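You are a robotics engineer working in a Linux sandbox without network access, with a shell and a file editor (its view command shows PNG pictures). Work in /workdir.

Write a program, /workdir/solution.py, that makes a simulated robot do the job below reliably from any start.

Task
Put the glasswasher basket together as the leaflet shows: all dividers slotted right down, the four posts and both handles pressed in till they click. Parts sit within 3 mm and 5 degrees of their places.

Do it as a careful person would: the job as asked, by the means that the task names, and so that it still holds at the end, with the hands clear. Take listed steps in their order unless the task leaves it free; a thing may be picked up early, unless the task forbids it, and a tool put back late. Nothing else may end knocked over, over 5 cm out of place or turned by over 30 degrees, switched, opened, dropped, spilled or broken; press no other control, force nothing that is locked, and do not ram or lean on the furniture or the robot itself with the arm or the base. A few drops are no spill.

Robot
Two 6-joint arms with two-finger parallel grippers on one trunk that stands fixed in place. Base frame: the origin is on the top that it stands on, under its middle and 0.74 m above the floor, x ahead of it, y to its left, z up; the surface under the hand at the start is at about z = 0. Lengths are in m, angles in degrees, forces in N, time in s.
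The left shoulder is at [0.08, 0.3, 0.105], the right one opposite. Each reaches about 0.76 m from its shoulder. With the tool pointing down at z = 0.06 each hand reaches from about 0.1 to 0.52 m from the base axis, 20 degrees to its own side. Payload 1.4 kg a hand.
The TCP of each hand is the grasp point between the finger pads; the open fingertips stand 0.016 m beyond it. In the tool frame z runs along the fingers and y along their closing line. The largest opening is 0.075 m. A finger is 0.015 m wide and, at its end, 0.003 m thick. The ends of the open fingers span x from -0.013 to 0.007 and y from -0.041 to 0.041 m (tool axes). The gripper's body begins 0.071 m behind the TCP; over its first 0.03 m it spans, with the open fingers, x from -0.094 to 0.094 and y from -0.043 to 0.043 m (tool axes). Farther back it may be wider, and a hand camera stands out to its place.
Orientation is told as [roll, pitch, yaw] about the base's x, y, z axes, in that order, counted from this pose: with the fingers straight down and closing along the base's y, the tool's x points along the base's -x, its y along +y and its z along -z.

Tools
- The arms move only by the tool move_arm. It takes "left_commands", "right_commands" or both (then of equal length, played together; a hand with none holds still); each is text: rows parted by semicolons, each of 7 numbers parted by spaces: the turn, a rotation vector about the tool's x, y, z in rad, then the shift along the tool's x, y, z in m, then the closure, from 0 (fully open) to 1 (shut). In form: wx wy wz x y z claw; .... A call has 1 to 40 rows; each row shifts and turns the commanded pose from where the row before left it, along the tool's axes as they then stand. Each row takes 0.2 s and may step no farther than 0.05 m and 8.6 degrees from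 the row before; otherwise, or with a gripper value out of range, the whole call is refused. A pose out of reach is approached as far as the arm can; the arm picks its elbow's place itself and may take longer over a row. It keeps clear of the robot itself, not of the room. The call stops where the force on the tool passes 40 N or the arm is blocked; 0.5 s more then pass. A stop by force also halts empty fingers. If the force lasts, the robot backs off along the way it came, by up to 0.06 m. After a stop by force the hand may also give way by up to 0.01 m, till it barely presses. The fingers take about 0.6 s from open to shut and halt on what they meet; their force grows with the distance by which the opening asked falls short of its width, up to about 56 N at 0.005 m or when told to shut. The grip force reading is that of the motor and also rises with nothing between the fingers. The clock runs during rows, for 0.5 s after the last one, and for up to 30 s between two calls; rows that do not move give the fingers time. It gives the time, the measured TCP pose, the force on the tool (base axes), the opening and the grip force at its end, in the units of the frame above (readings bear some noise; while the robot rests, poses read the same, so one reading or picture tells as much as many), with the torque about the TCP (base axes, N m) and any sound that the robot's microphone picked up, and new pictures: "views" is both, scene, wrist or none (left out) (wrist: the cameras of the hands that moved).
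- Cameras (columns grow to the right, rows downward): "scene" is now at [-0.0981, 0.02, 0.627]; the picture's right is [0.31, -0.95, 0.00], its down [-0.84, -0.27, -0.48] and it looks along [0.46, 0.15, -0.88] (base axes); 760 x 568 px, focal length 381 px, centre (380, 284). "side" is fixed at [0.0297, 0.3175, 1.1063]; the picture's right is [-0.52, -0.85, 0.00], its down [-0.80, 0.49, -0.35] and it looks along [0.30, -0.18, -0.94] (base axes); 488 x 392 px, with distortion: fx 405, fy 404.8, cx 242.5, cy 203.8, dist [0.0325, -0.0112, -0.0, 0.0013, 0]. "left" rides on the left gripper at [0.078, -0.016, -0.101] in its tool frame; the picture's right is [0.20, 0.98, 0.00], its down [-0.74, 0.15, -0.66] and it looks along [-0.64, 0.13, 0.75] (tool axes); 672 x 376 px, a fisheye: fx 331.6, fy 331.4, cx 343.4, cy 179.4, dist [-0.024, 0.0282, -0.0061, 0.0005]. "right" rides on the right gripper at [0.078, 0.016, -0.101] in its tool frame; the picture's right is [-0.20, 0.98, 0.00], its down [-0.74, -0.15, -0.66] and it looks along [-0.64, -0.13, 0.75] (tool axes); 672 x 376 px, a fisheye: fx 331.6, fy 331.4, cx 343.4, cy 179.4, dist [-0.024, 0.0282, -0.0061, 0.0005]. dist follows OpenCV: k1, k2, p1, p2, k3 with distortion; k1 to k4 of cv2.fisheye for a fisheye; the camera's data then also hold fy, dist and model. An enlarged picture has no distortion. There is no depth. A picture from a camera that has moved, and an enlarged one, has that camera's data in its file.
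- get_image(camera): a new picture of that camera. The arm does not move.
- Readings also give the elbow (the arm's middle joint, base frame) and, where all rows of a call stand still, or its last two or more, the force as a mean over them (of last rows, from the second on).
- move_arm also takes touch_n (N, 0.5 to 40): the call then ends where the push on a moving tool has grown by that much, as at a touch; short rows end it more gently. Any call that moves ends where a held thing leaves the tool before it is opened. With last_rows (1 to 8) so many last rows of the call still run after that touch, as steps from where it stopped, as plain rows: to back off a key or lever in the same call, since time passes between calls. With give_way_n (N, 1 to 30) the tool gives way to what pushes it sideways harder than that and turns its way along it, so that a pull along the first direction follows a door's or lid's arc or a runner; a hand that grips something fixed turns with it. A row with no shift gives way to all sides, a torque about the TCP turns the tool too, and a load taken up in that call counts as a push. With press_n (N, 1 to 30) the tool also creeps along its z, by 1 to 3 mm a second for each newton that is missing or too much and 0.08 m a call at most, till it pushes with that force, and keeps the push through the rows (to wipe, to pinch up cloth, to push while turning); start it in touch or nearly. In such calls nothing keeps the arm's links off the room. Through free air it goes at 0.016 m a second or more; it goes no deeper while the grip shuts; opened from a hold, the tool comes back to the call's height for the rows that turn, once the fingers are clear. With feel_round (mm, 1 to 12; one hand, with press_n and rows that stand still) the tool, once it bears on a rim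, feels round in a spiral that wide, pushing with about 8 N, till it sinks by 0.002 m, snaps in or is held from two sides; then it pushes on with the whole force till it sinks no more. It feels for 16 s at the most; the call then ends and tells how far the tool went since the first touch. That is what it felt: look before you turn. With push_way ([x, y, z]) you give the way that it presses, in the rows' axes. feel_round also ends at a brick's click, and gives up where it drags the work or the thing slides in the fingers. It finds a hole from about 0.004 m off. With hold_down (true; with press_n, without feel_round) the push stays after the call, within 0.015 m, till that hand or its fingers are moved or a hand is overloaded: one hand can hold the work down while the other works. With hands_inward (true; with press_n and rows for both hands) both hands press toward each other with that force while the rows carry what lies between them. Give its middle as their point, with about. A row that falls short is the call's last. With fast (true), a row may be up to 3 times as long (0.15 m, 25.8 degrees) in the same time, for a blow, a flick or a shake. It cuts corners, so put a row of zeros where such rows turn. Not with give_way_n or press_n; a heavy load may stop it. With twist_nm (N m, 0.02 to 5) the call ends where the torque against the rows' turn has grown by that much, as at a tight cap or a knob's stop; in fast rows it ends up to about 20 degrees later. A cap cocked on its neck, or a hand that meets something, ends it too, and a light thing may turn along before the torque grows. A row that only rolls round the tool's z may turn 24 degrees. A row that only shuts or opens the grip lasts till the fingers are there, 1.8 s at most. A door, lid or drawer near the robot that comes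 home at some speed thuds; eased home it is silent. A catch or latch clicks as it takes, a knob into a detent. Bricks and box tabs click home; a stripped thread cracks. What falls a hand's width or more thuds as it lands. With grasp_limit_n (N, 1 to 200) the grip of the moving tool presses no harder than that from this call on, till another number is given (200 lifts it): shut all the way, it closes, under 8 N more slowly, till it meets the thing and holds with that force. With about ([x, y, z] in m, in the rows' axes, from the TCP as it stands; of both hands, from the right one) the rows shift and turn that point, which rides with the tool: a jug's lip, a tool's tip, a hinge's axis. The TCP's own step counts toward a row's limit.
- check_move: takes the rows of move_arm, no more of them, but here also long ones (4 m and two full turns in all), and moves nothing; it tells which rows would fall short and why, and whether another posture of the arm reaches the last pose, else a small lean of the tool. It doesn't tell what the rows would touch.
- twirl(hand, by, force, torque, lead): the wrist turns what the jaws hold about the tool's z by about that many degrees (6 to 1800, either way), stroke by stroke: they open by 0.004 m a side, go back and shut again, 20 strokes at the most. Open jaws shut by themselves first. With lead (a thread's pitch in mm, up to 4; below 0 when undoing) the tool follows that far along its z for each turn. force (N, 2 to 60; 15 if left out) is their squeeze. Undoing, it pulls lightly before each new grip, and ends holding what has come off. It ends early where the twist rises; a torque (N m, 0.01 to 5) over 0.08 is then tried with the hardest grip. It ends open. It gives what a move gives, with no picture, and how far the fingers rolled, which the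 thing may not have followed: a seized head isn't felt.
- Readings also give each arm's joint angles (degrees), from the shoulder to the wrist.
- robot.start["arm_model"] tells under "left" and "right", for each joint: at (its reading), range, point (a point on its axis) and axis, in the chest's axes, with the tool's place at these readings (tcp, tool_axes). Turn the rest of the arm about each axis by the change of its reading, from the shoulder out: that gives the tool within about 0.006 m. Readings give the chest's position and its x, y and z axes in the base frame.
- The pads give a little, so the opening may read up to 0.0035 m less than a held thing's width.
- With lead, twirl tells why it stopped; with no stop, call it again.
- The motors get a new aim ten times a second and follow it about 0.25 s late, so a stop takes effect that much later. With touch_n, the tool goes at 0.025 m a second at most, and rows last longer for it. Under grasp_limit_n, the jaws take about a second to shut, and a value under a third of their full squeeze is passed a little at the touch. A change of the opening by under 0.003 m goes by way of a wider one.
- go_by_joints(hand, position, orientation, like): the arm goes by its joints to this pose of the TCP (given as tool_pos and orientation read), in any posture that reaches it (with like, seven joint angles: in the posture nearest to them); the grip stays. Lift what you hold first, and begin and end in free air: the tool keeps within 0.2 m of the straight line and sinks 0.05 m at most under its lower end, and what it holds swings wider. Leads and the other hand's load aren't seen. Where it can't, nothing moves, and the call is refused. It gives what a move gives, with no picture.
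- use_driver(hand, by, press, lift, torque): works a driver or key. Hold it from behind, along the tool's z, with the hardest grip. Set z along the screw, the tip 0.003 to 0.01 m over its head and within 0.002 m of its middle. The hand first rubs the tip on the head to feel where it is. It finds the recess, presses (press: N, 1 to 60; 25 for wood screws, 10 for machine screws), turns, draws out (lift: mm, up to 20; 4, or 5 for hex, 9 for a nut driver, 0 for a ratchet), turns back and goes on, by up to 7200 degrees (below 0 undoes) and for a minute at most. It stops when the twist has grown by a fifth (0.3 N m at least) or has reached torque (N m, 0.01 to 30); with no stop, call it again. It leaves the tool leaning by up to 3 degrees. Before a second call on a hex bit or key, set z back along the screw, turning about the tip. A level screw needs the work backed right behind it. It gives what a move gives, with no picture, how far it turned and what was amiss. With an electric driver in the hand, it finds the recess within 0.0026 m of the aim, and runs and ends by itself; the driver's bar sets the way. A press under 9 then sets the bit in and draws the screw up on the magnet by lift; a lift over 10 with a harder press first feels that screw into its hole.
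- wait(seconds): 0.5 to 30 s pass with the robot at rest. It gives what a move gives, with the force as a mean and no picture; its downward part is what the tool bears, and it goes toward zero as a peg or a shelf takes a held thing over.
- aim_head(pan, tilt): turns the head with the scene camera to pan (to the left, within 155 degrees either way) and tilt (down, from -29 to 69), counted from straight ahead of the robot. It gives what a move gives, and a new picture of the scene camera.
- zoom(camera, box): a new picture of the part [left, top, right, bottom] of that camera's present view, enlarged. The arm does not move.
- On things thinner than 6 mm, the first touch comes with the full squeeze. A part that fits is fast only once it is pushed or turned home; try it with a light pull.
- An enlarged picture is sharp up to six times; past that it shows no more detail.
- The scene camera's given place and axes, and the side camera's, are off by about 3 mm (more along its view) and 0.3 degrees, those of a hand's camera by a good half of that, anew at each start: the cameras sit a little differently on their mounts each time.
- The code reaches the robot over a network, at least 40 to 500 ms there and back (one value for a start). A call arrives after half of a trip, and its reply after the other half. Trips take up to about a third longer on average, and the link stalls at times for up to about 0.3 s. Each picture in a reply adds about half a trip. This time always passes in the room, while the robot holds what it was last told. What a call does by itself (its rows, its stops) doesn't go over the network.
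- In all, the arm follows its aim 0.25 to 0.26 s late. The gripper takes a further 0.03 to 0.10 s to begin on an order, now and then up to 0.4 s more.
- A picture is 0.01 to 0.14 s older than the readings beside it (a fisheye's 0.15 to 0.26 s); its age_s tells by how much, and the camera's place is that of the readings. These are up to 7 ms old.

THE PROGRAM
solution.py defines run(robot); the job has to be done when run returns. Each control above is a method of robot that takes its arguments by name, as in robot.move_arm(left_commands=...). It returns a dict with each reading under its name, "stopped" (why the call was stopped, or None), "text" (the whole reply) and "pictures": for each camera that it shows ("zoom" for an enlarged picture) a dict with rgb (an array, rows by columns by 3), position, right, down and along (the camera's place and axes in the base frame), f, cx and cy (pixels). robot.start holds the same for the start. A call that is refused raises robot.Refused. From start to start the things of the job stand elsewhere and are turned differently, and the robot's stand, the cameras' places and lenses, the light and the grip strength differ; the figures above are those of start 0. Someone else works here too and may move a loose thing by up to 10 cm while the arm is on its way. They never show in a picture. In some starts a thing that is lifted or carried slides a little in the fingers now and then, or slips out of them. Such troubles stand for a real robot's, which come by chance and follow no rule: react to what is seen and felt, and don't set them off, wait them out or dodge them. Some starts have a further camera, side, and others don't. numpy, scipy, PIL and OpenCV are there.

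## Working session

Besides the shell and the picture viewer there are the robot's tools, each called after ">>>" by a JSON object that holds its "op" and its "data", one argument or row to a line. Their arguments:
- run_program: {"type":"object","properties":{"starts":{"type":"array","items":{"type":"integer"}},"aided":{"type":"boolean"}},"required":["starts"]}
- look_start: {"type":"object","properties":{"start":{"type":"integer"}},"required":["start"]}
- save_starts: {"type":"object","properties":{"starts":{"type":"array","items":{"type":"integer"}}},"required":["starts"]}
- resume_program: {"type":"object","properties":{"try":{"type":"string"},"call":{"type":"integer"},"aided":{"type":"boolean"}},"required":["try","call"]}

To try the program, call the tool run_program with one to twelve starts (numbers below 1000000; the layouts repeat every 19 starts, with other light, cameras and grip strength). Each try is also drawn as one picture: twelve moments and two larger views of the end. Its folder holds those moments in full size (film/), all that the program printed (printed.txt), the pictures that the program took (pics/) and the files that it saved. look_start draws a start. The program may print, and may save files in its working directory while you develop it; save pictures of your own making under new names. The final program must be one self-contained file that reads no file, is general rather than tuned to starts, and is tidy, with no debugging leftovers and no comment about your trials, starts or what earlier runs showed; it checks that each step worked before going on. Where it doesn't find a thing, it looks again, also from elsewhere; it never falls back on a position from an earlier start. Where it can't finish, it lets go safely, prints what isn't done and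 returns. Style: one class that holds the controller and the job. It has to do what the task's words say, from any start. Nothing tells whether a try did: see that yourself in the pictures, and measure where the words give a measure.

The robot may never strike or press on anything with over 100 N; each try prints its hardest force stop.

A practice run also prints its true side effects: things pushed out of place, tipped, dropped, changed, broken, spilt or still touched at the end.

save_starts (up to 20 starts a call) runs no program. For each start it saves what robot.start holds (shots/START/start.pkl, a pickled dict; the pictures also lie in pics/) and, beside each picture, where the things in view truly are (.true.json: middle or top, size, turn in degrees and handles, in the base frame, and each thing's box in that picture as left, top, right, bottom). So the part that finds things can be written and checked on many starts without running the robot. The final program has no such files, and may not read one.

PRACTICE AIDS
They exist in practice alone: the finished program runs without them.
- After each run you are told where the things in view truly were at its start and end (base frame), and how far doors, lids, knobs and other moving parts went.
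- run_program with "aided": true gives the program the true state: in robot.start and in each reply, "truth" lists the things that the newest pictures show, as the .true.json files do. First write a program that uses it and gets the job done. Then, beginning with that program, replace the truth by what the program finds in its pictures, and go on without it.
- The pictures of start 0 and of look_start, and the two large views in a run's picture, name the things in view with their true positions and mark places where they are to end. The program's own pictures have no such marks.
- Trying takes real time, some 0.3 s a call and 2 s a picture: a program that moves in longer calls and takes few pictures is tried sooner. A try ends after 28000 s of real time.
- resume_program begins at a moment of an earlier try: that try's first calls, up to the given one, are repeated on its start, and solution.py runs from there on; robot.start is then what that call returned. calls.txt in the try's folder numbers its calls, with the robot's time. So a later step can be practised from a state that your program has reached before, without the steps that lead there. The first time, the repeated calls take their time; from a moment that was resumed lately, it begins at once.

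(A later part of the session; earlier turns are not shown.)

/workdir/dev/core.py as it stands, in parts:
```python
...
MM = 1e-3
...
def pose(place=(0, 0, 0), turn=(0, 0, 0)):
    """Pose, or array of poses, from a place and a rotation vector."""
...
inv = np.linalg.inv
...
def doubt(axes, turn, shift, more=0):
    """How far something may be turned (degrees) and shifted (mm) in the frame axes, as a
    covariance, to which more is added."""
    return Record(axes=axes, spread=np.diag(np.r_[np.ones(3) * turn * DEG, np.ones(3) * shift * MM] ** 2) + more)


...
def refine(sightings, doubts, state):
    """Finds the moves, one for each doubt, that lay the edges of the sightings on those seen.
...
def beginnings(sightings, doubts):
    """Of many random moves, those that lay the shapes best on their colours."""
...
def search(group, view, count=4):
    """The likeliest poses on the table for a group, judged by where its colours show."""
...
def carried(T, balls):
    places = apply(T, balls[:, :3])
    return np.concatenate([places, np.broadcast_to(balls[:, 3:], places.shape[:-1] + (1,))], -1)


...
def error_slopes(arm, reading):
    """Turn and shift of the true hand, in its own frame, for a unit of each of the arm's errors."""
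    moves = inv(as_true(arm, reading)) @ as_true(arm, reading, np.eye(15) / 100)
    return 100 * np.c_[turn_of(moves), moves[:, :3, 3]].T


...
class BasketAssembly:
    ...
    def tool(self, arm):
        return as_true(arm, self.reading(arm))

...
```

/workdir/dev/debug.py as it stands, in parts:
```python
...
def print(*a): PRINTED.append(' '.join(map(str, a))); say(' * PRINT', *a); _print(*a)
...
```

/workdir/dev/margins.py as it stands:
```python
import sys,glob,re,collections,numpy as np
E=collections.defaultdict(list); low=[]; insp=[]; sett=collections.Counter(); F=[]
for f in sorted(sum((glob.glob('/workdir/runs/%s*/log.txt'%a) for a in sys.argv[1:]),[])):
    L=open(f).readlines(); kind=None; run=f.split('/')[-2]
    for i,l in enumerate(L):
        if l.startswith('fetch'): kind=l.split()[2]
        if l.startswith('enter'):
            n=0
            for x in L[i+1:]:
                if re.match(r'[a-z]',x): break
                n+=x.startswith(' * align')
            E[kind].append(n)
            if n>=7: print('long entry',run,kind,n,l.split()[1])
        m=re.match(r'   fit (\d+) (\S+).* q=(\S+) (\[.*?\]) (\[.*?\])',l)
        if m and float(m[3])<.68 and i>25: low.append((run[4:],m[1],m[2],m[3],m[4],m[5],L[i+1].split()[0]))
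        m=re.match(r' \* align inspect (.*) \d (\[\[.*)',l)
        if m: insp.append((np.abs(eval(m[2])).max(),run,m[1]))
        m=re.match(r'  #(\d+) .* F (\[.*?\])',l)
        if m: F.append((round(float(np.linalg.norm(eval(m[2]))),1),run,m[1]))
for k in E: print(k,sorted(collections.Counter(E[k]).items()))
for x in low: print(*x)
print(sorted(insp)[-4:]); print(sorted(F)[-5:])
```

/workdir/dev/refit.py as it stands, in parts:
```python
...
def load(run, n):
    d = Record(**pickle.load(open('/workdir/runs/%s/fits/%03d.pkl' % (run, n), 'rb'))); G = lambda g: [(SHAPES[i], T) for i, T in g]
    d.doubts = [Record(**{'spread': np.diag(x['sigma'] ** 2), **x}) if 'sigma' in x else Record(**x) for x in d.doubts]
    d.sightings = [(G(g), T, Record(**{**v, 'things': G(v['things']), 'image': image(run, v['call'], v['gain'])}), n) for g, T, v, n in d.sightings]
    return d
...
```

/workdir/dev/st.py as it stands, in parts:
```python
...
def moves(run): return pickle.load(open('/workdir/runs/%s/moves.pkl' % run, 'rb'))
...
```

```bash
cd /workdir && grep -n -E "PRINT" runs/031_start11400/log.txt runs/031_start11403/log.txt; cd dev; OMP_NUM_THREADS=1 python margins.py 031 2>&1 | tail -30
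```

```text
runs/031_start11400/log.txt:403: * PRINT Setback: the handle is not right down
runs/031_start11400/log.txt:462: * PRINT Setback: the handle is not right down
runs/031_start11400/log.txt:857: * PRINT seated 12
runs/031_start11403/log.txt:451: * PRINT Setback: the handle does not go in
runs/031_start11403/log.txt:846: * PRINT seated 12
long entry 031_start11403 handle 15 #235
long entry 031_start11404 post 7 #446
long entry 031_start11408 post 7 #336
long entry 031_start11413 post 7 #379
long [(2, 1), (3, 20), (4, 2), (6, 1)]
cross [(2, 3), (3, 42), (4, 5), (5, 2)]
handle [(2, 10), (3, 16), (4, 3), (15, 1)]
post [(2, 12), (3, 23), (4, 11), (5, 1), (7, 3)]
start11400 147 handle 0.66 [0.66] [146] hand
start11403 151 handle 0.63 [0.45 0.59 0.84] [60, 83, 219] fit
start11412 172 post 0.66 [0.7  0.56 0.74] [37, 86, 656] fit
start11412 173 post 0.67 [0.73 0.56 0.74] [37, 86, 660] hand
start11413 105 handle 0.64 [0.64] [231] hand
start11413 114 handle 0.64 [0.93 0.42 0.69] [28, 81, 98] fit
start11413 115 handle 0.65 [0.93 0.41 0.73] [28, 81, 100] hand
start11414 13 basket 0.33 [0.33] [383] #37
start11414 14 basket 0.41 [0.41] [376] #39
start11414 15 basket 0.48 [0.48] [239] *
start11414 21 basket 0.35 [0.35] [387] #53
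start11414 22 basket 0.40 [0.4] [366] #55
start11414 23 basket 0.39 [0.39] [329] *
start11414 29 basket 0.36 [0.36] [387] #69
start11414 30 basket 0.39 [0.39] [394] #71
start11414 31 basket 0.36 [0.36] [340] *
start11414 37 basket 0.38 [0.38] [339] #85
start11414 38 basket 0.39 [0.39] [379] #87
start11414 39 basket 0.36 [0.36] [374] *
start11414 46 basket 0.67 [0.67] [377] hand
[(np.float64(1.6), '031_start11417', 'cross divider'), (np.float64(1.7), '031_start11418', 'cross divider'), (np.float64(1.8), '031_start11417', 'cross divider'), (np.float64(2.4), '031_start11403', 'handle')]
[(10.9, '031_start11413', '239'), (11.8, '031_start11403', '271'), (12.0, '031_start11403', '277'), (12.3, '031_start11408', '285'), (13.6, '031_start11403', '280')]
```

```bash
cd /workdir/dev && cat > cal3.py <<'EOF'
from refit import *
from multiprocessing import Pool
from cal2 import J, ARMS
def one(a):
    i,(run,side,vp,k)=a; d=load(run,k); g,B,v,n=d.sightings[0]; tool=d.doubts[0].axes; true=tool@pose(d.state[0,3:],d.state[0,:3])
    arm=ARMS[side]; r=np.random.default_rng(i); out=[]
    sl=error_slopes(arm,tool); P=sl@sl.T
    for rep in range(6):
        m=sl@r.normal(size=15)*1.6; m[3:]+=r.normal(size=3)*3*MM; guess=true@inv(pose(m[3:],m[:3]))
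        M=guess@inv(tool); w=Record(**{**vars(v),'pose':M@v.pose,'balls':carried(M,v.balls)})
        S=[(g,B,w,n)]; D=[doubt(guess,1.5,6,P)]
        res=[refine(S,D,np.zeros((1,6)))]+[refine(S,D,s) for s in beginnings(S,D)[:16]]
        out.append((vp,run,side,k,np.linalg.norm(m[3:])/MM,[(x.quality,x.merit,x.matches[0].hit.mean(),np.linalg.norm((inv(true)@x.moves[0]@guess)[:3,3])/MM) for x in res]))
    return out
if __name__=='__main__':
    J=[j for j in J if j[2] in ((.12,.16,10),(.16,.16,10),(.16,.21,20),(.2,.16,20))]
    R=sum(Pool(2).map(one,list(enumerate(J)),4),[]); pickle.dump(R,open('/tmp/cal3.pkl','wb'))
EOF
time OMP_NUM_THREADS=1 python cal3.py; cat > /tmp/a.py <<'EOF'
import pickle, numpy as np
R=pickle.load(open('/tmp/cal3.pkl','rb'))
A=np.array([x for r in R for x in r[5]]); good=A[A[:,3]<2]; bad=A[A[:,3]>4]
print('good q',np.percentile(good[:,0],[0,1,5,50]),'hit',np.percentile(good[:,2],[0,1,5,50]))
print('bad q',np.percentile(bad[:,0],[50,95,99,100]),'hit',np.percentile(bad[:,2],[50,95,99,100]))
for nm,f in (('min',np.minimum),('mean',lambda a,b:(a+b)/2)): print(nm,'good',np.percentile(f(good[:,0],good[:,2]),[0,1,5]),'bad',np.percentile(f(bad[:,0],bad[:,2]),[95,99,99.9,100]))
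for n in (9,17):
 for vp in sorted(set(r[0] for r in R)):
    X=[r for r in R if r[0]==vp]
    for w in (0,1):
        b=[max(r[5][:n],key=lambda x:x[1]+w*x[2]) for r in X]; b=[x for x in b if x[3]>3]
        print(n,vp,w,len(X),len(b),[(round(float(x[0]),2),round(float(x[2]),2),round(float(x[3]))) for x in sorted(b)[::-1][:5]])
EOF
python /tmp/a.py
```

```text
good q [0.         0.212      0.81003464 0.93582888] hit [0.53441296 0.82936275 0.91011236 0.95890411]
bad q [0.35560297 0.68607533 0.80502514 1.        ] hit [0.28426731 0.55983666 0.70018282 0.75117371]
min good [0.         0.212      0.80722892] bad [0.46349811 0.64452023 0.70246303 0.71323529]
mean good [0.46168109 0.49941169 0.85566138] bad [0.57973857 0.68219302 0.74415494 0.7521845 ]
9 (0.12, 0.16, 10) 0 78 6 [(0.8, 0.4, 10), (0.52, 0.3, 8), (0.45, 0.29, 10), (0.43, 0.22, 18), (0.41, 0.25, 28)]
9 (0.12, 0.16, 10) 1 78 6 [(0.8, 0.4, 10), (0.52, 0.3, 8), (0.43, 0.34, 5), (0.41, 0.69, 21), (0.41, 0.25, 28)]
9 (0.16, 0.16, 10) 0 90 11 [(1.0, 0.32, 6), (0.98, 0.42, 5), (0.86, 0.42, 4), (0.69, 0.4, 8), (0.66, 0.37, 10)]
9 (0.16, 0.16, 10) 1 90 10 [(1.0, 0.32, 6), (0.98, 0.42, 5), (0.86, 0.42, 4), (0.66, 0.37, 10), (0.6, 0.48, 8)]
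9 (0.16, 0.21, 20) 0 90 9 [(0.65, 0.7, 68), (0.64, 0.34, 22), (0.6, 0.34, 18), (0.52, 0.4, 16), (0.49, 0.26, 20)]
9 (0.16, 0.21, 20) 1 90 7 [(0.65, 0.7, 68), (0.64, 0.34, 22), (0.6, 0.34, 18), (0.49, 0.26, 20), (0.36, 0.28, 49)]
9 (0.2, 0.16, 20) 0 90 16 [(0.69, 0.66, 4), (0.62, 0.37, 6), (0.6, 0.44, 14), (0.57, 0.36, 7), (0.52, 0.27, 63)]
9 (0.2, 0.16, 20) 1 90 16 [(0.69, 0.66, 4), (0.62, 0.37, 6), (0.6, 0.44, 14), (0.57, 0.36, 7), (0.52, 0.27, 63)]
17 (0.12, 0.16, 10) 0 78 6 [(0.8, 0.4, 10), (0.52, 0.3, 8), (0.45, 0.29, 10), (0.43, 0.22, 18), (0.41, 0.25, 28)]
17 (0.12, 0.16, 10) 1 78 6 [(0.8, 0.4, 10), (0.52, 0.3, 8), (0.43, 0.34, 5), (0.42, 0.69, 21), (0.41, 0.25, 28)]
17 (0.16, 0.16, 10) 0 90 10 [(1.0, 0.32, 6), (0.98, 0.42, 5), (0.86, 0.42, 4), (0.69, 0.4, 8), (0.66, 0.37, 10)]
17 (0.16, 0.16, 10) 1 90 9 [(1.0, 0.32, 6), (0.98, 0.42, 5), (0.86, 0.42, 4), (0.66, 0.37, 10), (0.6, 0.48, 8)]
17 (0.16, 0.21, 20) 0 90 9 [(0.65, 0.7, 68), (0.64, 0.34, 22), (0.6, 0.34, 18), (0.52, 0.4, 16), (0.5, 0.27, 20)]
17 (0.16, 0.21, 20) 1 90 7 [(0.65, 0.7, 68), (0.64, 0.34, 22), (0.6, 0.36, 19), (0.5, 0.27, 20), (0.44, 0.33, 14)]
17 (0.2, 0.16, 20) 0 90 15 [(0.69, 0.66, 4), (0.62, 0.37, 6), (0.6, 0.44, 14), (0.57, 0.36, 7), (0.52, 0.27, 63)]
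17 (0.2, 0.16, 20) 1 90 15 [(0.69, 0.66, 4), (0.62, 0.37, 6), (0.6, 0.44, 14), (0.52, 0.27, 63), (0.47, 0.36, 29)]
real	1m5.600s
user	2m2.553s
sys	0m6.281s
```

```bash
cd /workdir && sed -n 345,470p runs/031_start11400/log.txt | cut -c1-200
```

```text
   fit 101 rack q=0.97 [0.97] [318] [ 0.2 -0.1 -0.   0.5  0.4 -1.8] cpu 0.03
  plan left (32,63,30) cost 8.2 [293.23 595.78   5.51] to [-177.    0.   56.]  cpu 0.8
  #221 l t=386 n=19 p [319.5 592.9 102.4] lag [-0.54  0.47 -3.22] [-0.45  0.17 -0.38] F [0.1, -0.6, 0.8] w 0.0360 q [-52.  15.  94.  51.  72. -39.]  
   fit 102 handle q=0.79 [0.79] [258] [ 0.5  0.2 -0.2 -0.9  0.2  4.6] cpu 0.03
  hand [ 0.65 -3.31  0.18] [-3.53  6.03  6.93] e [-0.   0.5 -0.2 -1.1 -1.3  0.2 -1.4 -0.2  0.   0.1 -0.7  0.8 -0.2  0.  -0.3]
  #223 l t=387 n=2 p [316.  591.4  83.7] lag [-0.75  1.63 -2.21] [-0.23 -0.09 -0.39] F [0.5, -0.2, 1.4] w 0.0360 q [-52.  15.  98.  48.  72. -40.]  
  #224 l t=389 n=1 p [315.1 592.5  84. ] lag [ 0.01  1.68 -1.62] [-0.04 -0.32 -0.39] F [-0.3, -1.2, 0.4] w 0.0360 q [-52.  15.  98.  48.  72. -40.]  
   fit 103 handle q=0.76 [0.76] [266] [ 0.   0.  -0.  -0.3 -0.1  0.2] cpu 0.03
  hand [ 0.63 -3.29  0.2 ] [-3.02  6.1   6.81] e [-0.   0.5 -0.3 -1.1 -1.3  0.2 -1.3 -0.2  0.   0.1 -0.7  0.8 -0.2  0.  -0.3]
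  #226 l t=390 n=3 p [328.1 597.7  64.1] lag [-0.39 -1.24 -4.03] [-0.38  0.13  0.24] F [-0.7, 0.4, 2.0] w 0.0360 q [-52.  18.  99.  43.  72. -40.]  
  #227 l t=392 n=1 p [328.  594.5  60.2] lag [-0.77 -0.59 -2.35] [-0.11  0.33  0.28] F [-0.9, 0.4, 1.1] w 0.0360 q [-51.  18. 100.  42.  72. -39.]  
  #228 l t=393 n=1 p [328.  594.5  60.2] lag [-1.08 -0.31 -1.35] [0.05 0.49 0.36] F [-0.6, -0.9, 1.6] w 0.0360 q [-51.  18. 100.  42.  72. -39.]  
  #229 l t=394 n=1 p [327.6 594.7  60. ] lag [-0.98 -0.23 -0.15] [-0.    0.32  0.2 ] F [-0.2, 1.1, 1.0] w 0.0360 q [-51.  18. 100.  42.  73. -39.]  
  #230 l t=396 n=0 p [327.5 594.8  60. ] lag [-0.87 -0.29 -0.13] [-0.    0.32  0.2 ] F [-0.2, 0.3, -0.6] w 0.0129 q [-51.  18. 100.  42.  73. -39.]  
lift #230 left
  #231 l t=398 n=6 p [326.5 593.5  92.9] lag [ 0.14  1.05 11.99] [ 1.35 -0.67  0.16] F [-0.5, 0.3, -2.6] w 0.0129 q [-51.  18.  92.  52.  73. -39.]  
install #231 left 
  #232 l t=405 n=27 p [346.7  36.3 161.9] lag [ 2.33 -1.36 -3.07] [ 0.32 -0.06  0.43] F [0.6, -0.1, 2.5] w 0.0129 q [ 48.  17.  78.  68. 114.  46.]  
   fit 104 basket q=0.93 [0.93] [744] [-0.  -0.1 -0.  -0.  -0.  -0.3] cpu 0.06
enter #233 left [-177.    0.   56.]
   fit 105 basket q=0.87 [0.87] [604] [-0.1 -0.1 -0.  -0.1 -0.5 -0.8] cpu 0.07
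   fit 106 handle q=0.75 [0.78 0.59 0.88] [85, 91, 350] [-0.1 -0.  -0.2  0.6  0.2 -1.1] [-0.1 -1.1 -0.2  1.  -0.8  1.2] cpu 0.55
  hand [-3.01 -0.7   0.45] [ -7.14 -10.44   4.71] e [-0.   0.6 -0.4 -1.  -1.2  0.4 -1.5 -0.2  0.   0.1 -0.8  0.8 -0.3  0.  -0.4]
  #236 l t=410 n=13 p [348.5  35.  131.4] lag [0.52 0.3  5.02] [-0.9  -0.57  0.13] F [2.2, -3.8, 2.2] w 0.0129 q [ 48.  18.  82.  64. 114.  46.]  
   fit 107 basket q=0.88 [0.88] [535] [-0.1 -0.1 -0.  -0.  -0.  -0.9] cpu 0.07
   fit 108 handle q=0.76 [0.82 0.63 0.85] [93, 91, 339] [ 0.1 -0.1  0.2  1.1 -1.4 -0.3] [-0.1 -1.1 -0.2  0.7 -0.6  1.3] cpu 0.07
  hand [-2.99 -0.82  0.32] [ -7.8  -11.94   4.14] e [ 0.1  0.6 -0.3 -1.1 -1.2  0.3 -1.6 -0.4 -0.   0.1 -0.9  0.7 -0.2 -0.  -0.4]
 * align [[-2.3, -0.1, 21.3], [-2.3, -0.7, 20.4]] lean 1.0
  #239 l t=415 n=15 p [349.9  37.3 131.1] lag [ 0.68 -0.28  5.45] [-0.82 -0.56  0.13] F [2.6, -3.5, 1.8] w 0.0129 q [ 48.  17.  84.  62. 113.  46.]  
   fit 109 basket q=0.86 [0.86] [537] [-0.  -0.1  0.   0.   0.1 -0.8] cpu 0.07
   fit 110 handle q=0.77 [0.89 0.59 0.85] [88, 92, 337] [-0.1 -0.   0.   0.4  0.2  0.4] [-0.  -0.9 -0.1  1.1 -0.9  1.3] cpu 0.07
  hand [-2.9  -0.86  0.3 ] [ -7.85 -11.67   3.83] e [ 0.1  0.6 -0.3 -1.1 -1.1  0.3 -1.7 -0.4 -0.1  0.1 -0.9  0.7 -0.2 -0.  -0.4]
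 * align [[-0.0, 0.6, 20.1], [-0.0, 0.9, 19.9]] lean 0.1
  #242 l t=419 n=14 p [350.4  36.4 119.2] lag [0.14 0.08 4.15] [-0.71 -0.54  0.02] F [1.9, -3.1, 1.4] w 0.0129 q [ 48.  17.  87.  59. 113.  46.]  
   fit 111 basket q=0.89 [0.89] [520] [-0.1 -0.1 -0.  -0.  -0.1 -0.8] cpu 0.07
   fit 112 handle q=0.77 [0.88 0.62 0.83] [67, 78, 340] [-0.  -0.   0.  -0.2 -0.2  0.2] [-0.3 -0.3  0.   0.4 -0.4  0.7] cpu 0.07
  hand [-2.87 -0.9   0.26] [ -7.45 -11.87   3.8 ] e [ 0.1  0.6 -0.3 -1.1 -1.1  0.3 -1.7 -0.4 -0.1  0.1 -0.9  0.7 -0.2 -0.  -0.3]
 * align [[-0.4, -0.7, 8.3], [-0.4, -0.3, 7.2]] lean 0.6
press_home #244 left [-177.    0.   56.]
  #245 l t=422 n=3 p [350.1  36.7 111.7] lag [ 0.42 -0.17  3.88] [-0.8  -0.64 -0.03] F [2.2, -3.0, 1.0] w 0.0129 q [ 48.  17.  88.  58. 113.  46.]  
  #246 l t=423 n=2 p [349.8  36.7 111.3] lag [-2.01  2.14 -2.7 ] [ 0.34  0.67 -0.05] F [2.3, -3.2, 4.6] w 0.0129 q [ 48.  17.  89.  57. 113.  46.]  
  #247 l t=424 n=2 p [349.3  36.8 111.3] lag [-4.28  4.36 -9.49] [1.4  1.88 0.09] F [0.7, -0.4, 3.9] w 0.0129 q [ 48.  17.  89.  57. 113.  46.]  
  #248 l t=425 n=2 p [349.6  37.2 110.9] lag [ -7.44   6.38 -15.75] [ 2.36  2.98 -0.01] F [0.7, -1.3, 7.4] w 0.0129 q [ 48.  17.  89.  57. 113.  46.]  
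  #249 l t=427 n=2 p [349.6  37.1 110.7] lag [-10.39   9.   -22.08] [ 3.24  4.09 -0.06] F [0.3, -1.0, 8.1] w 0.0129 q [ 48.  17.  89.  57. 113.  46.]  
  #250 l t=428 n=2 p [349.3  37.  110.5] lag [-13.13  11.7  -28.27] [4.21 5.19 0.05] F [-1.1, -0.3, 10.1] w 0.0129 q [ 48.  17.  89.  57. 113.  46.]  
  #251 l t=430 n=4 p [350.   36.9 111.6] lag [ 0.5  -0.33  3.95] [-0.28 -0.13  0.06] F [-1.1, 0.6, 0.5] w 0.0129 q [ 48.  16.  89.  57. 113.  46.]  
   fit 113 basket q=0.88 [0.88] [510] [-0.1 -0.1  0.  -0.   0.  -0.7] cpu 0.06
   fit 114 handle q=0.77 [0.89 0.62 0.81] [63, 72, 324] [ 0.1  0.2 -0.  -0.1  0.3 -0.4] [-0.3 -0.2 -0.   0.6 -0.7  0.4] cpu 0.07
  hand [-2.94 -0.72  0.22] [ -7.54 -11.52   4.36] e [ 0.1  0.6 -0.3 -1.  -1.2  0.3 -1.6 -0.3 -0.   0.1 -0.8  0.7 -0.2 -0.  -0.3]
 * align [[-0.6, -0.5, 0.8], [-0.6, -0.3, -0.1]] lean 1.0
release #253 left
  #254 l t=432 n=0 p [350.1  37.  111.6] lag [ 0.37 -0.38  3.93] [-0.28 -0.13 -0.04] F [0.0, 1.0, 0.0] w 0.0259 q [ 48.  16.  89.  57. 113.  46.]  
  #255 l t=434 n=4 p [349.9  37.2 157.2] lag [ 0.55 -0.53  4.31] [-0.03  0.18  0.  ] F [-1.4, 2.8, -2.1] w 0.0259 q [ 48.  17.  79.  67. 113.  46.]  
park #255 left
  #256 l t=438 n=18 p [314.7 325.9 439.1] lag [-2.83 -0.75  7.84] [ 0.7  -1.16 -0.44] F [0.7, 0.6, -2.3] w 0.0259 q [-12. -30.  79.  55.  80.  -2.]  
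   fit 115 basket q=0.91 [0.91] [1202] [ 0.  -0.1  0.   0.1  0.8  0.1] cpu 0.08
   fit 116 handle q=0.91 [0.91] [110] [ 0.3 -0.1  0.  -0.3  0.1 -0. ] cpu 0.01
 * align inspect handle 1 [[-0.3, 0.1, -0.1], [-0.3, 0.1, 0.1]]
 * PRINT Setback: the handle is not right down
recover #257
park #257 left
park #257 right
   fit 117 basket q=0.92 [0.92] [1205] [-0.  -0.1 -0.   0.1 -0.1 -0. ] cpu 0.08
fetch #258 handle 
  plan left (32,63,30) cost 8.3 [311.13  22.64  55.69] to [-177.    0.   56.]  cpu 0.9
  #259 l t=445 n=18 p [339.3  34.1 157.6] lag [-0.34  1.56 -1.99] [1.14 0.4  0.26] F [-0.7, 1.9, -0.8] w 0.0363 q [ 49.  15.  82.  65. 114.  47.]  
   fit 118 basket q=0.81 [0.81] [471] [-0.1 -0.1 -0.3 -1.   1.3 -0.3] cpu 0.06
  hand [-3.04 -0.74  0.48] [ -7.67 -10.31   5.16] e [ 0.   0.5 -0.4 -0.9 -1.1  0.4 -1.5 -0.2  0.   0.  -0.8  0.8 -0.3  0.  -0.4]
  #261 l t=446 n=2 p [336.4  36.2 138.3] lag [ 1.23  0.17 -3.41] [0.83 0.17 0.15] F [0.3, 0.5, 0.7] w 0.0363 q [ 50.  15.  85.  63. 114.  48.]  
  #262 l t=448 n=1 p [337.8  34.5 135.5] lag [ 1.38  0.27 -1.94] [ 0.46 -0.04  0.1 ] F [0.3, 0.5, 1.5] w 0.0363 q [ 50.  16.  85.  63. 115.  48.]  
   fit 119 basket q=0.75 [0.75] [475] [-0.   0.1 -0.   0.1 -0.1 -0.2] cpu 0.47
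  hand [-3.04 -0.67  0.58] [ -7.64 -10.51   4.95] e [ 0.   0.5 -0.5 -0.9 -1.1  0.4 -1.5 -0.3  0.   0.  -0.8  0.8 -0.3  0.  -0.4]
  #264 l t=450 n=3 p [349.1  34.5 117.3] lag [ 2.53  0.91 -5.8 ] [ 0.29  0.35 -0.23] F [-1.3, -0.5, 1.0] w 0.0363 q [ 48.  16.  88.  58. 114.  46.]  
  #265 l t=451 n=1 p [350.5  35.3 112.2] lag [ 2.12  0.53 -4.19] [ 0.14  0.7  -0.23] F [-0.4, -0.8, 1.8] w 0.0363 q [ 48.  16.  89.  56. 114.  46.]  
  #266 l t=453 n=0 p [350.5  35.3 112. ] lag [ 2.1   0.57 -4.02] [ 0.14  0.6  -0.23] F [-1.0, -0.3, 1.4] w 0.0133 q [ 48.  17.  89.  56. 114.  46.]  
lift #266 left
  #267 l t=455 n=3 p [350.6  35.5 125.7] lag [1.98 0.42 2.26] [ 0.06  0.5  -0.18] F [-2.4, 2.4, -1.8] w 0.0133 q [ 48.  17.  86.  60. 114.  46.]  
   fit 120 basket q=0.84 [0.84] [318] [ 0.1 -0.   0.2  1.1 -1.  -0.5] cpu 0.05
  hand [-3.01 -0.78  0.29] [ -8.43 -11.39   5.01] e [ 0.1  0.5 -0.4 -1.  -1.2  0.3 -1.7 -0.3 -0.   0.  -0.9  0.7 -0.2 -0.  -0.4]
  #269 l t=457 n=4 p [350.6  35.7 150.8] lag [1.98 0.22 2.16] [-0.03  0.5  -0.23] F [-3.1, 3.8, -3.5] w 0.0132 q [ 48.  17.  80.  66. 114.  46.]  
install #269 left 
  #270 l t=459 n=4 p [349.7  36.1 154.5] lag [ 2.17 -0.46  3.74] [-0.16 -0.22  0.34] F [-1.5, 3.0, -2.7] w 0.0132 q [ 48.  17.  79.  66. 114.  46.]  
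   fit 121 basket q=0.93 [0.93] [724] [-0.  -0.1 -0.   0.1 -0.3 -0.3] cpu 0.07
enter #271 left [-177.    0.   56.]
   fit 122 basket q=0.86 [0.86] [585] [-0.  -0.1 -0.  -0.2 -0.4 -0.9] cpu 0.07
   fit 123 handle q=0.73 [0.8  0.53 0.86] [82, 86, 335] [-0.1  0.1 -0.  -0.6 -0.5  1.3] [ 1.5 -1.   0.2  0.4 -0.6  0.9] cpu 0.60
  hand [-2.93 -0.66  0.35] [ -7.59 -11.79   4.12] e [ 0.1  0.6 -0.2 -1.  -1.2  0.3 -1.6 -0.4  0.1  0.1 -0.7  0.7 -0.3  0.  -0.4]
  #274 l t=464 n=12 p [349.3  36.1 130.8] lag [1.24 0.28 6.06] [-0.9  -0.56 -0.03] F [1.2, -3.4, 1.3] w 0.0132 q [ 48.  17.  84.  61. 113.  46.]  
   fit 124 basket q=0.89 [0.89] [536] [-0.1 -0.1 -0.  -0.  -0.  -0.8] cpu 0.07
   fit 125 handle q=0.73 [0.85 0.52 0.82] [82, 87, 336] [ 0.1 -0.2  0.1  0.5 -0.2 -0.2] [ 1.5 -1.   0.1  0.4 -1.   1.5] cpu 0.65
  hand [-2.93 -0.86  0.27] [ -7.82 -11.91   4.16] e [ 0.1  0.6 -0.1 -1.2 -1.1  0.3 -1.7 -0.4  0.1  0.1 -0.8  0.7 -0.2  0.  -0.4]
 * align [[-2.0, 0.3, 20.7], [-2.0, 0.1, 20.0]] lean 0.9
  #277 l t=469 n=14 p [350.5  36.6 117. ] lag [1.52 0.68 6.51] [-0.77 -0.65  0.04] F [2.3, -3.8, 1.5] w 0.0132 q [ 47.  16.  89.  57. 112.  46.]  
   fit 126 basket q=0.89 [0.89] [527] [-0.1 -0.1  0.   0.   0.  -0.7] cpu 0.07
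   fit 127 handle q=0.72 [0.8  0.56 0.81] [61, 75, 321] [-0.   0.1 -0.  -0.4  0.5 -0. ] [ 1.2 -0.3  0.2  0.1 -0.7  0.3] cpu 0.57
  hand [-2.9  -0.75  0.28] [ -7.36 -11.29   4.61] e [ 0.1  0.6 -0.2 -1.1 -1.1  0.3 -1.6 -0.3  0.2  0.1 -0.7  0.7 -0.3  0.  -0.4]
 * align [[-1.2, 0.0, 7.0], [-1.2, 0.1, 5.2]] lean 1.0
press_home #279 left [-177.    0.   56.]
  #280 l t=472 n=3 p [350.3  36.6 112.7] lag [1.7  0.73 4.71] [-0.69 -0.54 -0.01] F [2.0, -2.4, 1.0] w 0.0132 q [ 47.  16.  90.  56. 112.  46.]  
  #281 l t=473 n=3 p [350.2  37.  111.4] lag [-1.15  3.02 -1.18] [0.48 0.62 0.  ] F [1.8, -3.2, 2.7] w 0.0132 q [ 47.  16.  90.  55. 112.  46.]  
  #282 l t=474 n=3 p [350.3  37.3 111.2] lag [-4.25  5.43 -7.96] [ 1.55  1.88 -0.02] F [1.5, -0.9, 4.5] w 0.0132 q [ 47.  16.  91.  55. 112.  46.]  
  #283 l t=476 n=2 p [350.4  37.7 110.9] lag [ -7.45   7.84 -14.49] [ 2.54  2.94 -0.1 ] F [-0.8, 0.1, 5.8] w 0.0132 q [ 47.  16.  91.  55. 112.  46.]  
  #284 l t=477 n=2 p [350.5  37.8 110.7] lag [-10.75  10.65 -20.96] [ 3.52  4.1  -0.17] F [0.9, -1.7, 8.8] w 0.0132 q [ 47.  16.  91.  55. 112.  46.]  
  #285 l t=478 n=2 p [350.3  37.7 110.5] lag [-13.83  13.75 -27.26] [ 4.6   5.26 -0.08] F [0.7, -1.3, 9.6] w 0.0132 q [ 47.  16.  91.  55. 112.  46.]  
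  #286 l t=480 n=4 p [350.7  37.1 111.7] lag [1.28 0.27 5.68] [-0.52 -0.34 -0.12] F [0.3, -0.6, 0.6] w 0.0132 q [ 47.  16.  91.  55. 112.  46.]  
   fit 128 basket q=0.87 [0.87] [516] [-0.1 -0.1 -0.  -0.  -0.  -0.7] cpu 0.08
   fit 129 handle q=0.74 [0.81 0.61 0.8 ] [63, 71, 314] [ 0.1  0.1  0.1  0.5 -0.2 -0.5] [ 0.8 -0.6  0.1  0.3 -0.8  0.1] cpu 0.54
  hand [-2.92 -0.69  0.16] [ -7.95 -11.45   4.87] e [ 0.1  0.6 -0.2 -1.1 -1.2  0.3 -1.7 -0.3  0.2  0.1 -0.8  0.7 -0.3  0.  -0.4]
 * align [[-0.9, -0.4, 0.9], [-0.9, -0.4, 0.1]] lean 1.2
release #288 left
  #289 l t=483 n=0 p [350.7  37.1 111.9] lag [1.26 0.32 5.46] [-0.52 -0.34 -0.12] F [0.7, -0.8, -1.2] w 0.0264 q [ 47.  16.  91.  55. 112.  46.]  
  #290 l t=485 n=4 p [350.7  37.5 157.3] lag [ 1.24 -0.04  6.03] [-0.26 -0.13 -0.07] F [-1.6, 1.8, -1.9] w 0.0264 q [ 47.  16.  80.  65. 112.  46.]  
park #290 left
  #291 l t=489 n=18 p [313.9 324.9 437.7] lag [-2.49  0.09  8.95] [ 0.55 -1.44 -0.71] F [1.0, -2.0, -1.7] w 0.0264 q [-11. -30.  79.  55.  81.  -2.]  
   fit 130 basket q=0.91 [0.91] [1208] [ 0.  -0.1  0.1  0.1  0.8  0.1] cpu 0.08
   fit 131 handle q=0.91 [0.91] [109] [ 0.3 -0.1  0.1 -0.3  0.  -0.1] cpu 0.01
 * align inspect handle 1 [[-0.3, -0.1, -0.2], [-0.3, 0.1, 0.0]]
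 * PRINT Setback: the handle is not right down
recover #292
park #292 left
park #292 right
   fit 132 basket q=0.92 [0.92] [1199] [-0.  -0.1 -0.   0.1 -0.1  0. ] cpu 0.07
fetch #293 handle 
  plan left (32,63,30) cost 8.5 [311.18  22.74  55.62] to [-177.    0.   56.]  cpu 1.0
  #294 l t=496 n=18 p [339.2  35.1 157.5] lag [ 0.19  0.83 -2.16] [1.41 0.5  0.31] F [-0.1, 2.1, 0.7] w 0.0362 q [ 49.  14.  82.  65. 114.  48.]  
   fit 133 basket q=0.81 [0.81] [477] [-0.1 -0.1 -0.3 -1.   1.4 -0.1] cpu 0.07
```

```bash
cd /workdir && sed -n 470,580p runs/031_start11400/log.txt | grep -E "plan|press_home|snap|PRINT|release|^  #.*n=[123] .*w 0.01" | cut -c1-200; grep -h -B8 "snap" runs/03[01]_*/log.txt | grep -c snap; python - <<'EOF'
import glob,re,numpy as np
# number of press steps till the snap, for handles and posts
out=[]
for f in sorted(glob.glob('/workdir/runs/0[23][0-9]_*/log.txt')):
    if int(f.split('/')[3][:3])<28: continue
    L=open(f).read().split('\n'); plan=None
    for i,l in enumerate(L):
        if l.startswith('  plan'): plan=l
        if l.startswith('press_home'):
            kind='handle' if '56.' in l else 'post'; n=-1; snapped=False; F=0
            for m in L[i+1:i+14]:
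                if not m.startswith('  #'): break
                n+=1; 
                if 'snap' in m: snapped=True; break
                F=max(F,float(re.search(r'F \[.*?,.*?, (.*?)\]',m)[1]))
            out.append((kind,f.split('/')[3],re.search(r'\((.*?)\)',plan)[1],n,snapped,F))
from collections import Counter
for k in ('handle','post'):
    print(k,sorted(Counter((o[3],o[4]) for o in out if o[0]==k).items()))
for o in out:
    if not o[4] or o[3]>=5: print(o)
EOF
```

```text
  #304 l t=508 n=3 p [350.6  36.5 128.1] lag [ 1.04 -0.2   3.97] [-0.11  0.18 -0.06] F [-2.3, 2.8, -2.5] w 0.0132 q [ 48.  17.  86.  60. 114.  46.]  
press_home #316 left [-177.   -0.   56.]
  #317 l t=524 n=3 p [349.5  35.3 111.5] lag [ 0.6  -0.22  4.72] [-0.78 -0.37  0.27] F [0.9, -2.0, 1.2] w 0.0132 q [ 48.  17.  89.  57. 114.  46.]  
  #318 l t=525 n=2 p [349.4  35.2 111. ] lag [-2.08  2.2  -1.81] [0.19 0.76 0.25] F [2.3, -2.1, 3.1] w 0.0132 q [ 48.  17.  89.  57. 114.  46.]  
  #319 l t=526 n=2 p [349.6  35.4 110.9] lag [-5.11  4.33 -8.57] [1.16 1.98 0.14] F [2.8, -2.9, 5.9] w 0.0132 q [ 48.  17.  89.  57. 114.  46.]  
  #320 l t=528 n=2 p [349.4  35.5 110.7] lag [ -7.83   6.66 -15.08] [2.14 3.   0.24] F [1.5, -1.6, 7.2] w 0.0132 q [ 48.  17.  89.  57. 114.  46.]  
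  #321 l t=529 n=2 p [349.   36.1 109.9] lag [-10.44   8.59 -20.86] [3.02 4.22 0.2 ] F [0.0, 2.0, 6.9] w 0.0132 q [ 48.  17.  90.  57. 114.  46.]  ['heard: snap']
  #322 l t=531 n=3 p [349.5  35.7 110.9] lag [ 0.58 -0.57  5.3 ] [-0.79 -0.07  0.07] F [-1.1, 2.1, -3.0] w 0.0132 q [ 48.  17.  89.  56. 114.  46.]  
release #322 left
  plan left (0,63,30) cost 7.5 [461.19 623.78   5.6 ] to [177.   0.  56.]  cpu 0.4
press_home #351 left [177.   0.  56.]
  #352 l t=578 n=3 p [293.5 379.4 105. ] lag [2.57 1.97 1.56] [ 0.58 -0.77  0.23] F [1.9, -0.2, 3.1] w 0.0131 q [-20. -20. 126.  48.  83. -16.]  
  #353 l t=579 n=3 p [293.  378.  103.9] lag [-3.16  1.41 -3.22] [-0.13  1.41  0.43] F [3.1, 0.6, 3.1] w 0.0131 q [-20. -20. 127.  48.  83. -16.]  ['heard: snap']
  #354 l t=580 n=1 p [293.  378.4 104. ] lag [3.07 3.   2.57] [ 0.47 -0.47  0.29] F [0.9, -1.3, 2.6] w 0.0131 q [-20. -20. 127.  48.  83. -16.]  
release #354 left
  plan right (0,76,40) cost 16.9 [ 496.55 -134.54    5.99] to [-174.  -131.5   56. ] RELAY cpu 2.4
144
handle [((0, True), 3), ((1, True), 55), ((2, True), 184), ((3, False), 1), ((3, True), 31), ((4, True), 7), ((5, True), 2), ((6, False), 2)]
post []
('handle', '028_start5735', '-66,68,65', 3, False, 4.5)
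('handle', '029_start7600', '32,63,30', 5, True, 9.4)
('handle', '031_start11400', '32,63,30', 6, False, 10.1)
('handle', '031_start11400', '32,63,30', 6, False, 9.6)
('handle', '031_start11408', '16,63,50', 5, True, 8.3)
```

```bash
cd /workdir && sed -n 372,475p runs/031_start11403/log.txt | grep -v "basket q" | cut -c1-190
```

```text
enter #235 left [177.   0.  56.]
   fit 110 handle q=0.70 [0.81 0.6  0.69] [143, 105, 286] [ 0.2  0.  -0.3  0.8 -1.7 -0.4] [  0.2 -13.1   0.3  -0.1  -2.4  -8.4] cpu 0.61
  hand [-1.6  -3.62 -0.49] [-0.12 -6.05  7.02] e [-0.1  2.3  0.1 -1.6 -0.6 -0.6 -1.2 -0.1  0.3  0.4 -2.2  0.7 -0.6  0.4  0.7]
  #238 l t=402 n=17 p [450.5 -38.6 136.3] lag [ 8.   -6.32  8.49] [-0.17 -0.92 -0.32] F [1.5, 0.9, -1.1] w 0.0128 q [ 32.  56.  22.  85.  50. -58.]  
   fit 112 handle q=0.75 [0.87 0.67 0.71] [143, 107, 318] [-0.  -0.   0.1  2.9 -4.   1.2] [  0.7 -13.2   0.2  -0.4  -2.7  -7.7] cpu 0.08
  hand [-1.78 -3.41 -0.63] [-2.98 -5.66  2.52] e [-0.1  2.4 -0.8 -1.1 -0.6 -0.7 -1.6 -0.1 -0.7  0.3 -2.2  0.9 -0.1  0.5  0.9]
 * align [[-6.4, -13.4, 14.6], [-6.4, -13.3, 14.8]] lean 0.4
  #241 l t=407 n=18 p [449.4 -38.4 143.8] lag [13.2  -9.97  0.96] [ 0.19 -0.08 -0.24] F [-0.8, 2.1, -0.9] w 0.0128 q [ 32.  54.  25.  83.  50. -58.]  
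   fit 114 handle q=0.74 [0.86 0.65 0.72] [135, 106, 301] [-0.1  0.   0.  -1.1  0.9 -0.2] [  0.4 -13.5   0.2  -0.4  -2.9  -7.5] cpu 0.61
  hand [-1.77 -3.48 -0.64] [-2.31 -6.53  3.68] e [-0.1  2.4 -0.9 -1.1 -0.6 -0.7 -1.6 -0.1 -0.6  0.4 -2.2  0.9 -0.1  0.5  0.9]
 * align [[-5.2, -12.3, 22.9], [-5.2, -12.5, 23.9]] lean 0.9
  #244 l t=413 n=18 p [450.1 -39.1 135.1] lag [11.7  -8.67 -0.29] [ 0.04 -0.06 -0.22] F [-1.7, 0.3, 0.7] w 0.0128 q [ 32.  54.  26.  82.  51. -58.]  
   fit 116 handle q=0.77 [0.9  0.68 0.72] [138, 107, 310] [ 0.  -0.   0.  -0.7  0.3  0.2] [  0.6 -13.2   0.2  -0.8  -2.7  -7.8] cpu 0.08
  hand [-1.83 -3.46 -0.68] [-1.92 -7.19  3.93] e [-0.1  2.4 -0.9 -1.1 -0.6 -0.7 -1.5 -0.2 -0.6  0.4 -2.2  0.8 -0.2  0.6  0.9]
 * align [[-5.3, -11.5, 15.2], [-5.3, -11.6, 14.8]] lean 0.4
  #247 l t=418 n=18 p [450.7 -40.5 135.5] lag [ 9.46 -6.02 -3.08] [ 0.31  0.01 -0.1 ] F [-4.9, 3.2, -1.8] w 0.0128 q [ 32.  55.  25.  83.  50. -58.]  
   fit 118 handle q=0.75 [0.86 0.65 0.74] [140, 107, 310] [-0.   0.  -0.   0.8 -1.5  0.1] [  0.5 -13.2   0.2  -0.8  -2.6  -7.8] cpu 0.08
  hand [-1.81 -3.48 -0.66] [-3.39 -6.41  3.26] e [-0.   2.4 -0.9 -1.1 -0.6 -0.7 -1.7 -0.2 -0.7  0.4 -2.3  0.9 -0.1  0.5  0.9]
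 * align [[-4.1, -12.2, 14.4], [-4.1, -12.4, 14.8]] lean 0.2
  #250 l t=423 n=17 p [450.5 -40.5 135.2] lag [10.51 -5.68 -3.66] [ 0.61 -0.15 -0.05] F [-2.7, 2.5, 0.8] w 0.0128 q [ 32.  55.  25.  83.  50. -58.]  
   fit 120 handle q=0.78 [0.91 0.7  0.72] [138, 107, 310] [ 0.1 -0.   0.  -0.5 -0.   0.2] [  0.8 -13.3   0.2  -0.7  -2.6  -7.7] cpu 0.07
  hand [-1.84 -3.45 -0.72] [-3.48 -6.85  3.43] e [-0.   2.4 -0.9 -1.1 -0.7 -0.7 -1.7 -0.2 -0.7  0.4 -2.3  0.9 -0.1  0.5  0.9]
 * align [[-3.2, -12.2, 14.1], [-3.2, -12.6, 14.9]] lean 0.5
  #253 l t=428 n=16 p [451.4 -41.  134.9] lag [ 10.28  -4.24 -18.5 ] [ 0.77 -0.33 -0.05] F [0.5, 1.6, 5.4] w 0.0128 q [ 32.  57.  20.  85.  50. -58.]  
   fit 122 handle q=0.77 [0.88 0.73 0.72] [140, 106, 309] [ 0.  -0.  -0.   0.  -0.2 -0.4] [  0.7 -13.4   0.2  -0.7  -2.9  -7.7] cpu 0.07
  hand [-1.86 -3.43 -0.73] [-3.66 -6.49  3.64] e [-0.   2.4 -0.9 -1.1 -0.7 -0.7 -1.7 -0.2 -0.7  0.3 -2.3  0.9 -0.1  0.5  0.9]
 * align [[-3.0, -12.3, 13.8], [-3.0, -12.5, 14.9]] lean 0.6
  #256 l t=433 n=18 p [451.6 -38.9 134. ] lag [ 17.3   -9.22 -20.68] [ 1.02 -0.34 -0.32] F [-4.7, 3.1, 4.1] w 0.0128 q [ 32.  55.  26.  82.  50. -58.]  
   fit 124 handle q=0.78 [0.92 0.68 0.73] [139, 97, 305] [-0.  -0.   0.  -1.5  0.1 -0. ] [  0.7 -13.2   0.3  -0.5  -2.4  -8. ] cpu 0.08
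  hand [-1.9  -3.46 -0.76] [-3.55 -7.59  4.77] e [-0.   2.4 -1.  -1.1 -0.7 -0.7 -1.7 -0.2 -0.6  0.4 -2.3  0.8 -0.2  0.5  0.9]
 * align [[-3.8, -11.4, 14.2], [-3.8, -10.8, 14.6]] lean 0.2
  #259 l t=438 n=18 p [452.  -40.6 133.8] lag [ 18.39  -7.74 -26.12] [ 1.51 -0.76 -0.45] F [-2.2, 1.6, 6.7] w 0.0128 q [ 32.  57.  22.  84.  50. -58.]  
   fit 126 handle q=0.78 [0.89 0.71 0.74] [141, 107, 309] [ 0.  -0.  -0.1  1.   0.2 -0.2] [  0.8 -13.5   0.3  -0.7  -2.9  -7.2] cpu 0.08
  hand [-1.92 -3.39 -0.71] [-3.34 -6.68  4.11] e [-0.   2.4 -1.  -1.  -0.7 -0.7 -1.6 -0.2 -0.6  0.3 -2.3  0.9 -0.1  0.5  0.9]
 * align [[-4.9, -12.4, 13.3], [-4.9, -12.0, 15.0]] lean 0.9
  #262 l t=443 n=18 p [451.4 -43.  120.4] lag [ 21.29  -6.95 -18.26] [ 1.23 -1.58  0.12] F [-3.1, 2.0, 5.2] w 0.0128 q [ 33.  58.  23.  83.  50. -59.]  
   fit 128 handle q=0.77 [0.86 0.72 0.73] [140, 87, 278] [ 0.1 -0.1  0.1 -0.4 -1.1  0.5] [  0.9 -13.    0.4  -0.2  -2.4  -8. ] cpu 0.08
  hand [-2.09 -3.29 -0.85] [-4.28 -7.18  3.76] e [ 0.   2.4 -0.9 -1.  -0.8 -0.7 -1.7 -0.2 -0.6  0.3 -2.3  0.8 -0.2  0.5  0.9]
 * align [[0.6, -13.8, 0.2], [0.6, -14.9, -0.4]] lean 0.9
  #265 l t=448 n=16 p [453.1 -42.6 120.1] lag [ 23.22  -3.56 -23.48] [ 0.94 -2.4   0.2 ] F [-3.2, 1.4, 7.1] w 0.0128 q [ 32.  58.  23.  83.  50. -58.]  
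   fit 130 handle q=0.77 [0.88 0.67 0.74] [139, 89, 277] [ 0.1  0.1  0.1 -0.5 -0.6  0.5] [  0.9 -12.9   0.5  -0.3  -2.5  -7.8] cpu 0.09
  hand [-2.03 -3.28 -0.95] [-5.01 -7.7   3.82] e [ 0.   2.4 -0.9 -1.  -0.8 -0.8 -1.8 -0.2 -0.6  0.3 -2.3  0.8 -0.2  0.5  0.9]
 * align [[-1.6, -10.3, 0.2], [-1.6, -10.7, -0.5]] lean 1.1
  #268 l t=453 n=17 p [453.9 -43.  120.1] lag [ 25.95  -2.87 -26.72] [ 0.65 -3.15  0.1 ] F [-5.2, 1.6, 7.5] w 0.0128 q [ 32.  58.  23.  83.  50. -58.]  
   fit 132 handle q=0.77 [0.89 0.69 0.74] [141, 89, 272] [ 0.1 -0.  -0.  -0.  -0.3 -0. ] [  0.8 -12.9   0.5  -0.6  -2.7  -7.9] cpu 0.08
  hand [-2.03 -3.22 -0.97] [-5.32 -7.63  3.93] e [ 0.1  2.4 -0.9 -1.  -0.9 -0.8 -1.8 -0.2 -0.6  0.3 -2.3  0.8 -0.2  0.5  0.9]
 * align [[-2.3, -14.3, 0.1], [-2.3, -14.2, -0.4]] lean 1.1
  #271 l t=458 n=16 p [454.7 -43.  120.1] lag [ 33.37  -4.94 -29.05] [ 0.68 -4.   -0.04] F [-9.1, 3.8, 6.5] w 0.0128 q [ 32.  57.  24.  82.  50. -58.]  
   fit 134 handle q=0.78 [0.88 0.72 0.74] [141, 88, 264] [ 0.1 -0.1  0.   0.4 -0.6 -0. ] [  0.8 -12.4   0.5  -0.4  -2.7  -7.7] cpu 0.07
  hand [-2.08 -3.18 -1.02] [-5.87 -7.22  3.8 ] e [ 0.1  2.4 -0.9 -1.  -0.9 -0.8 -1.9 -0.2 -0.6  0.3 -2.3  0.8 -0.2  0.5  0.9]
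 * align [[1.0, -11.9, 0.1], [1.0, -11.7, -0.3]] lean 1.1
  #274 l t=462 n=16 p [455.6 -43.1 119.9] lag [ 36.48  -2.45 -32.34] [ 0.61 -5.45 -0.05] F [-4.3, 0.3, 9.6] w 0.0128 q [ 32.  60.  19.  85.  49. -58.]  
   fit 136 handle q=0.78 [0.89 0.72 0.73] [140, 89, 263] [ 0.1 -0.  -0.1 -0.1 -0.   0.1] [  0.8 -12.    0.7  -0.4  -2.9  -7.5] cpu 0.08
  hand [-2.08 -3.08 -1.04] [-5.96 -7.27  3.87] e [ 0.1  2.4 -0.9 -0.9 -0.9 -0.8 -1.8 -0.2 -0.6  0.3 -2.3  0.8 -0.2  0.5  0.9]
 * align [[-3.1, -11.7, 0.2], [-3.1, -11.5, -0.3]] lean 1.8
  #277 l t=467 n=17 p [455.9 -43.  119.1] lag [ 40.94  -4.34 -33.62] [ 0.57 -6.44 -0.09] F [-7.9, 1.8, 8.8] w 0.0128 q [ 32.  57.  25.  81.  49. -58.]  
   fit 138 handle q=0.75 [0.84 0.7  0.72] [140, 88, 257] [-0.  -0.1 -0.  -1.1  0.5 -0.1] [  0.7 -11.7   0.6  -0.5  -3.   -7.6] cpu 0.08
  hand [-2.16 -3.08 -1.03] [-5.47 -8.04  4.79] e [ 0.1  2.4 -0.9 -0.9 -1.  -0.8 -1.7 -0.2 -0.5  0.3 -2.3  0.7 -0.2  0.5  0.9]
 * align [[-0.1, -14.6, 0.0], [-0.1, -14.4, -0.3]] lean 1.4
  #280 l t=472 n=16 p [459.1 -44.9 119.3] lag [ 46.54  -3.03 -35.58] [ 0.98 -7.26 -0.06] F [-10.3, 4.3, 7.8] w 0.0128 q [ 32.  58.  24.  81.  48. -58.]  
   fit 140 handle q=0.78 [0.87 0.73 0.74] [142, 84, 253] [ 0.1 -0.1  0.   0.5 -1.6 -0.3] [  0.5 -10.9   0.6  -0.6  -3.1  -7.7] cpu 0.07
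  hand [-2.23 -3.07 -1.1 ] [-7.07 -7.1   4.84] e [ 0.1  2.4 -1.  -0.9 -1.  -0.8 -1.9 -0.1 -0.6  0.3 -2.3  0.8 -0.2  0.5  0.9]
 * align [[0.2, -10.5, 0.0], [0.2, -10.3, -0.3]] lean 1.3
 * PRINT Setback: the handle does not go in
recover #282
  #283 l t=474 n=5 p [455.8 -45.6 120.9] lag [ 3.3  0.7 -1.6] [ 0.46 -0.61  0.36] F [-0.8, 0.7, -0.3] w 0.0128 q [ 32.  58.  25.  81.  48. -58.]  
lift #283 left
  #284 l t=476 n=3 p [452.7 -43.9 124.7] lag [ 6.38 -1.   14.58] [ 0.45 -0.75  0.4 ] F [-0.8, -0.3, -2.7] w 0.0128 q [ 32.  56.  26.  81.  48. -58.]  
  #285 l t=478 n=3 p [448.  -39.5 132. ] lag [11.08 -5.4  17.28] [-0.27 -1.15  0.21] F [0.8, -0.8, -1.3] w 0.0128 q [ 32.  56.  25.  84.  48. -58.]  
  hand [-2.   -3.45 -0.86] [-4.21 -8.12  2.6 ] e [ 0.   2.5 -0.9 -1.1 -0.8 -0.7 -1.8 -0.2 -0.8  0.4 -2.2  0.8 -0.2  0.5  0.9]
  #287 l t=480 n=4 p [443.5 -36.5 139.8] lag [15.58 -8.4  24.48] [-0.48 -1.43  0.28] F [2.4, -0.6, -0.7] w 0.0128 q [ 32.  55.  24.  86.  48. -58.]  
park #287 left
  #288 l t=488 n=29 p [314.3 320.9 441.3] lag [-0.8  -0.04  4.05] [-0.29 -1.3   0.35] F [1.0, -1.2, 0.1] w 0.0128 q [-12. -29.  77.  57.  79.  -1.]  
park #288 right
install #289 left 
  #290 l t=494 n=26 p [126.3  20.9 166.2] lag [-1.01 -3.93 -0.73] [-0.42 -0.15 -0.7 ] F [0.6, 1.0, 1.2] w 0.0128 q [ 67. -22. 120.  44.  67. -22.]  
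enter #291 left [-177.   -0.   56.]
   fit 145 handle q=0.75 [0.66 0.74 0.83] [80, 109, 327] [-0.3  0.  -0.5 -1.9  4.5 -4.3] [  0.3 -11.    0.1  -0.9  -2.7  -7.4] cpu 0.67
  hand [-2.14 -2.09 -0.7 ] [ -6.62 -14.04   8.3 ] e [ 0.1  2.6 -2.6 -0.3 -0.2 -0.6 -1.6 -0.3 -1.   0.1 -1.3  0.5  0.1  0.7  0.7]
  #294 l t=499 n=12 p [118.9  19.7 138.4] lag [ 0.87 -3.7   2.87] [-1.21 -0.62  0.41] F [1.5, -1.9, 1.0] w 0.0128 q [ 68. -22. 126.  38.  68. -21.]  
   fit 147 handle q=0.80 [0.85 0.74 0.82] [86, 108, 264] [ 0.   0.3  0.1  0.9 -1.1 -0.5] [  0.4 -11.    0.1  -0.7  -2.7  -7.3] cpu 0.09
  hand [-1.92 -2.12 -0.81] [ -7.26 -13.68   7.86] e [ 0.2  2.6 -2.5 -0.2 -0.2 -0.7 -1.7 -0.3 -0.9  0.1 -1.3  0.5  0.1  0.7  0.7]
 * align [[-5.9, -2.6, 24.3], [-5.9, -3.5, 21.8]] lean 1.4
```

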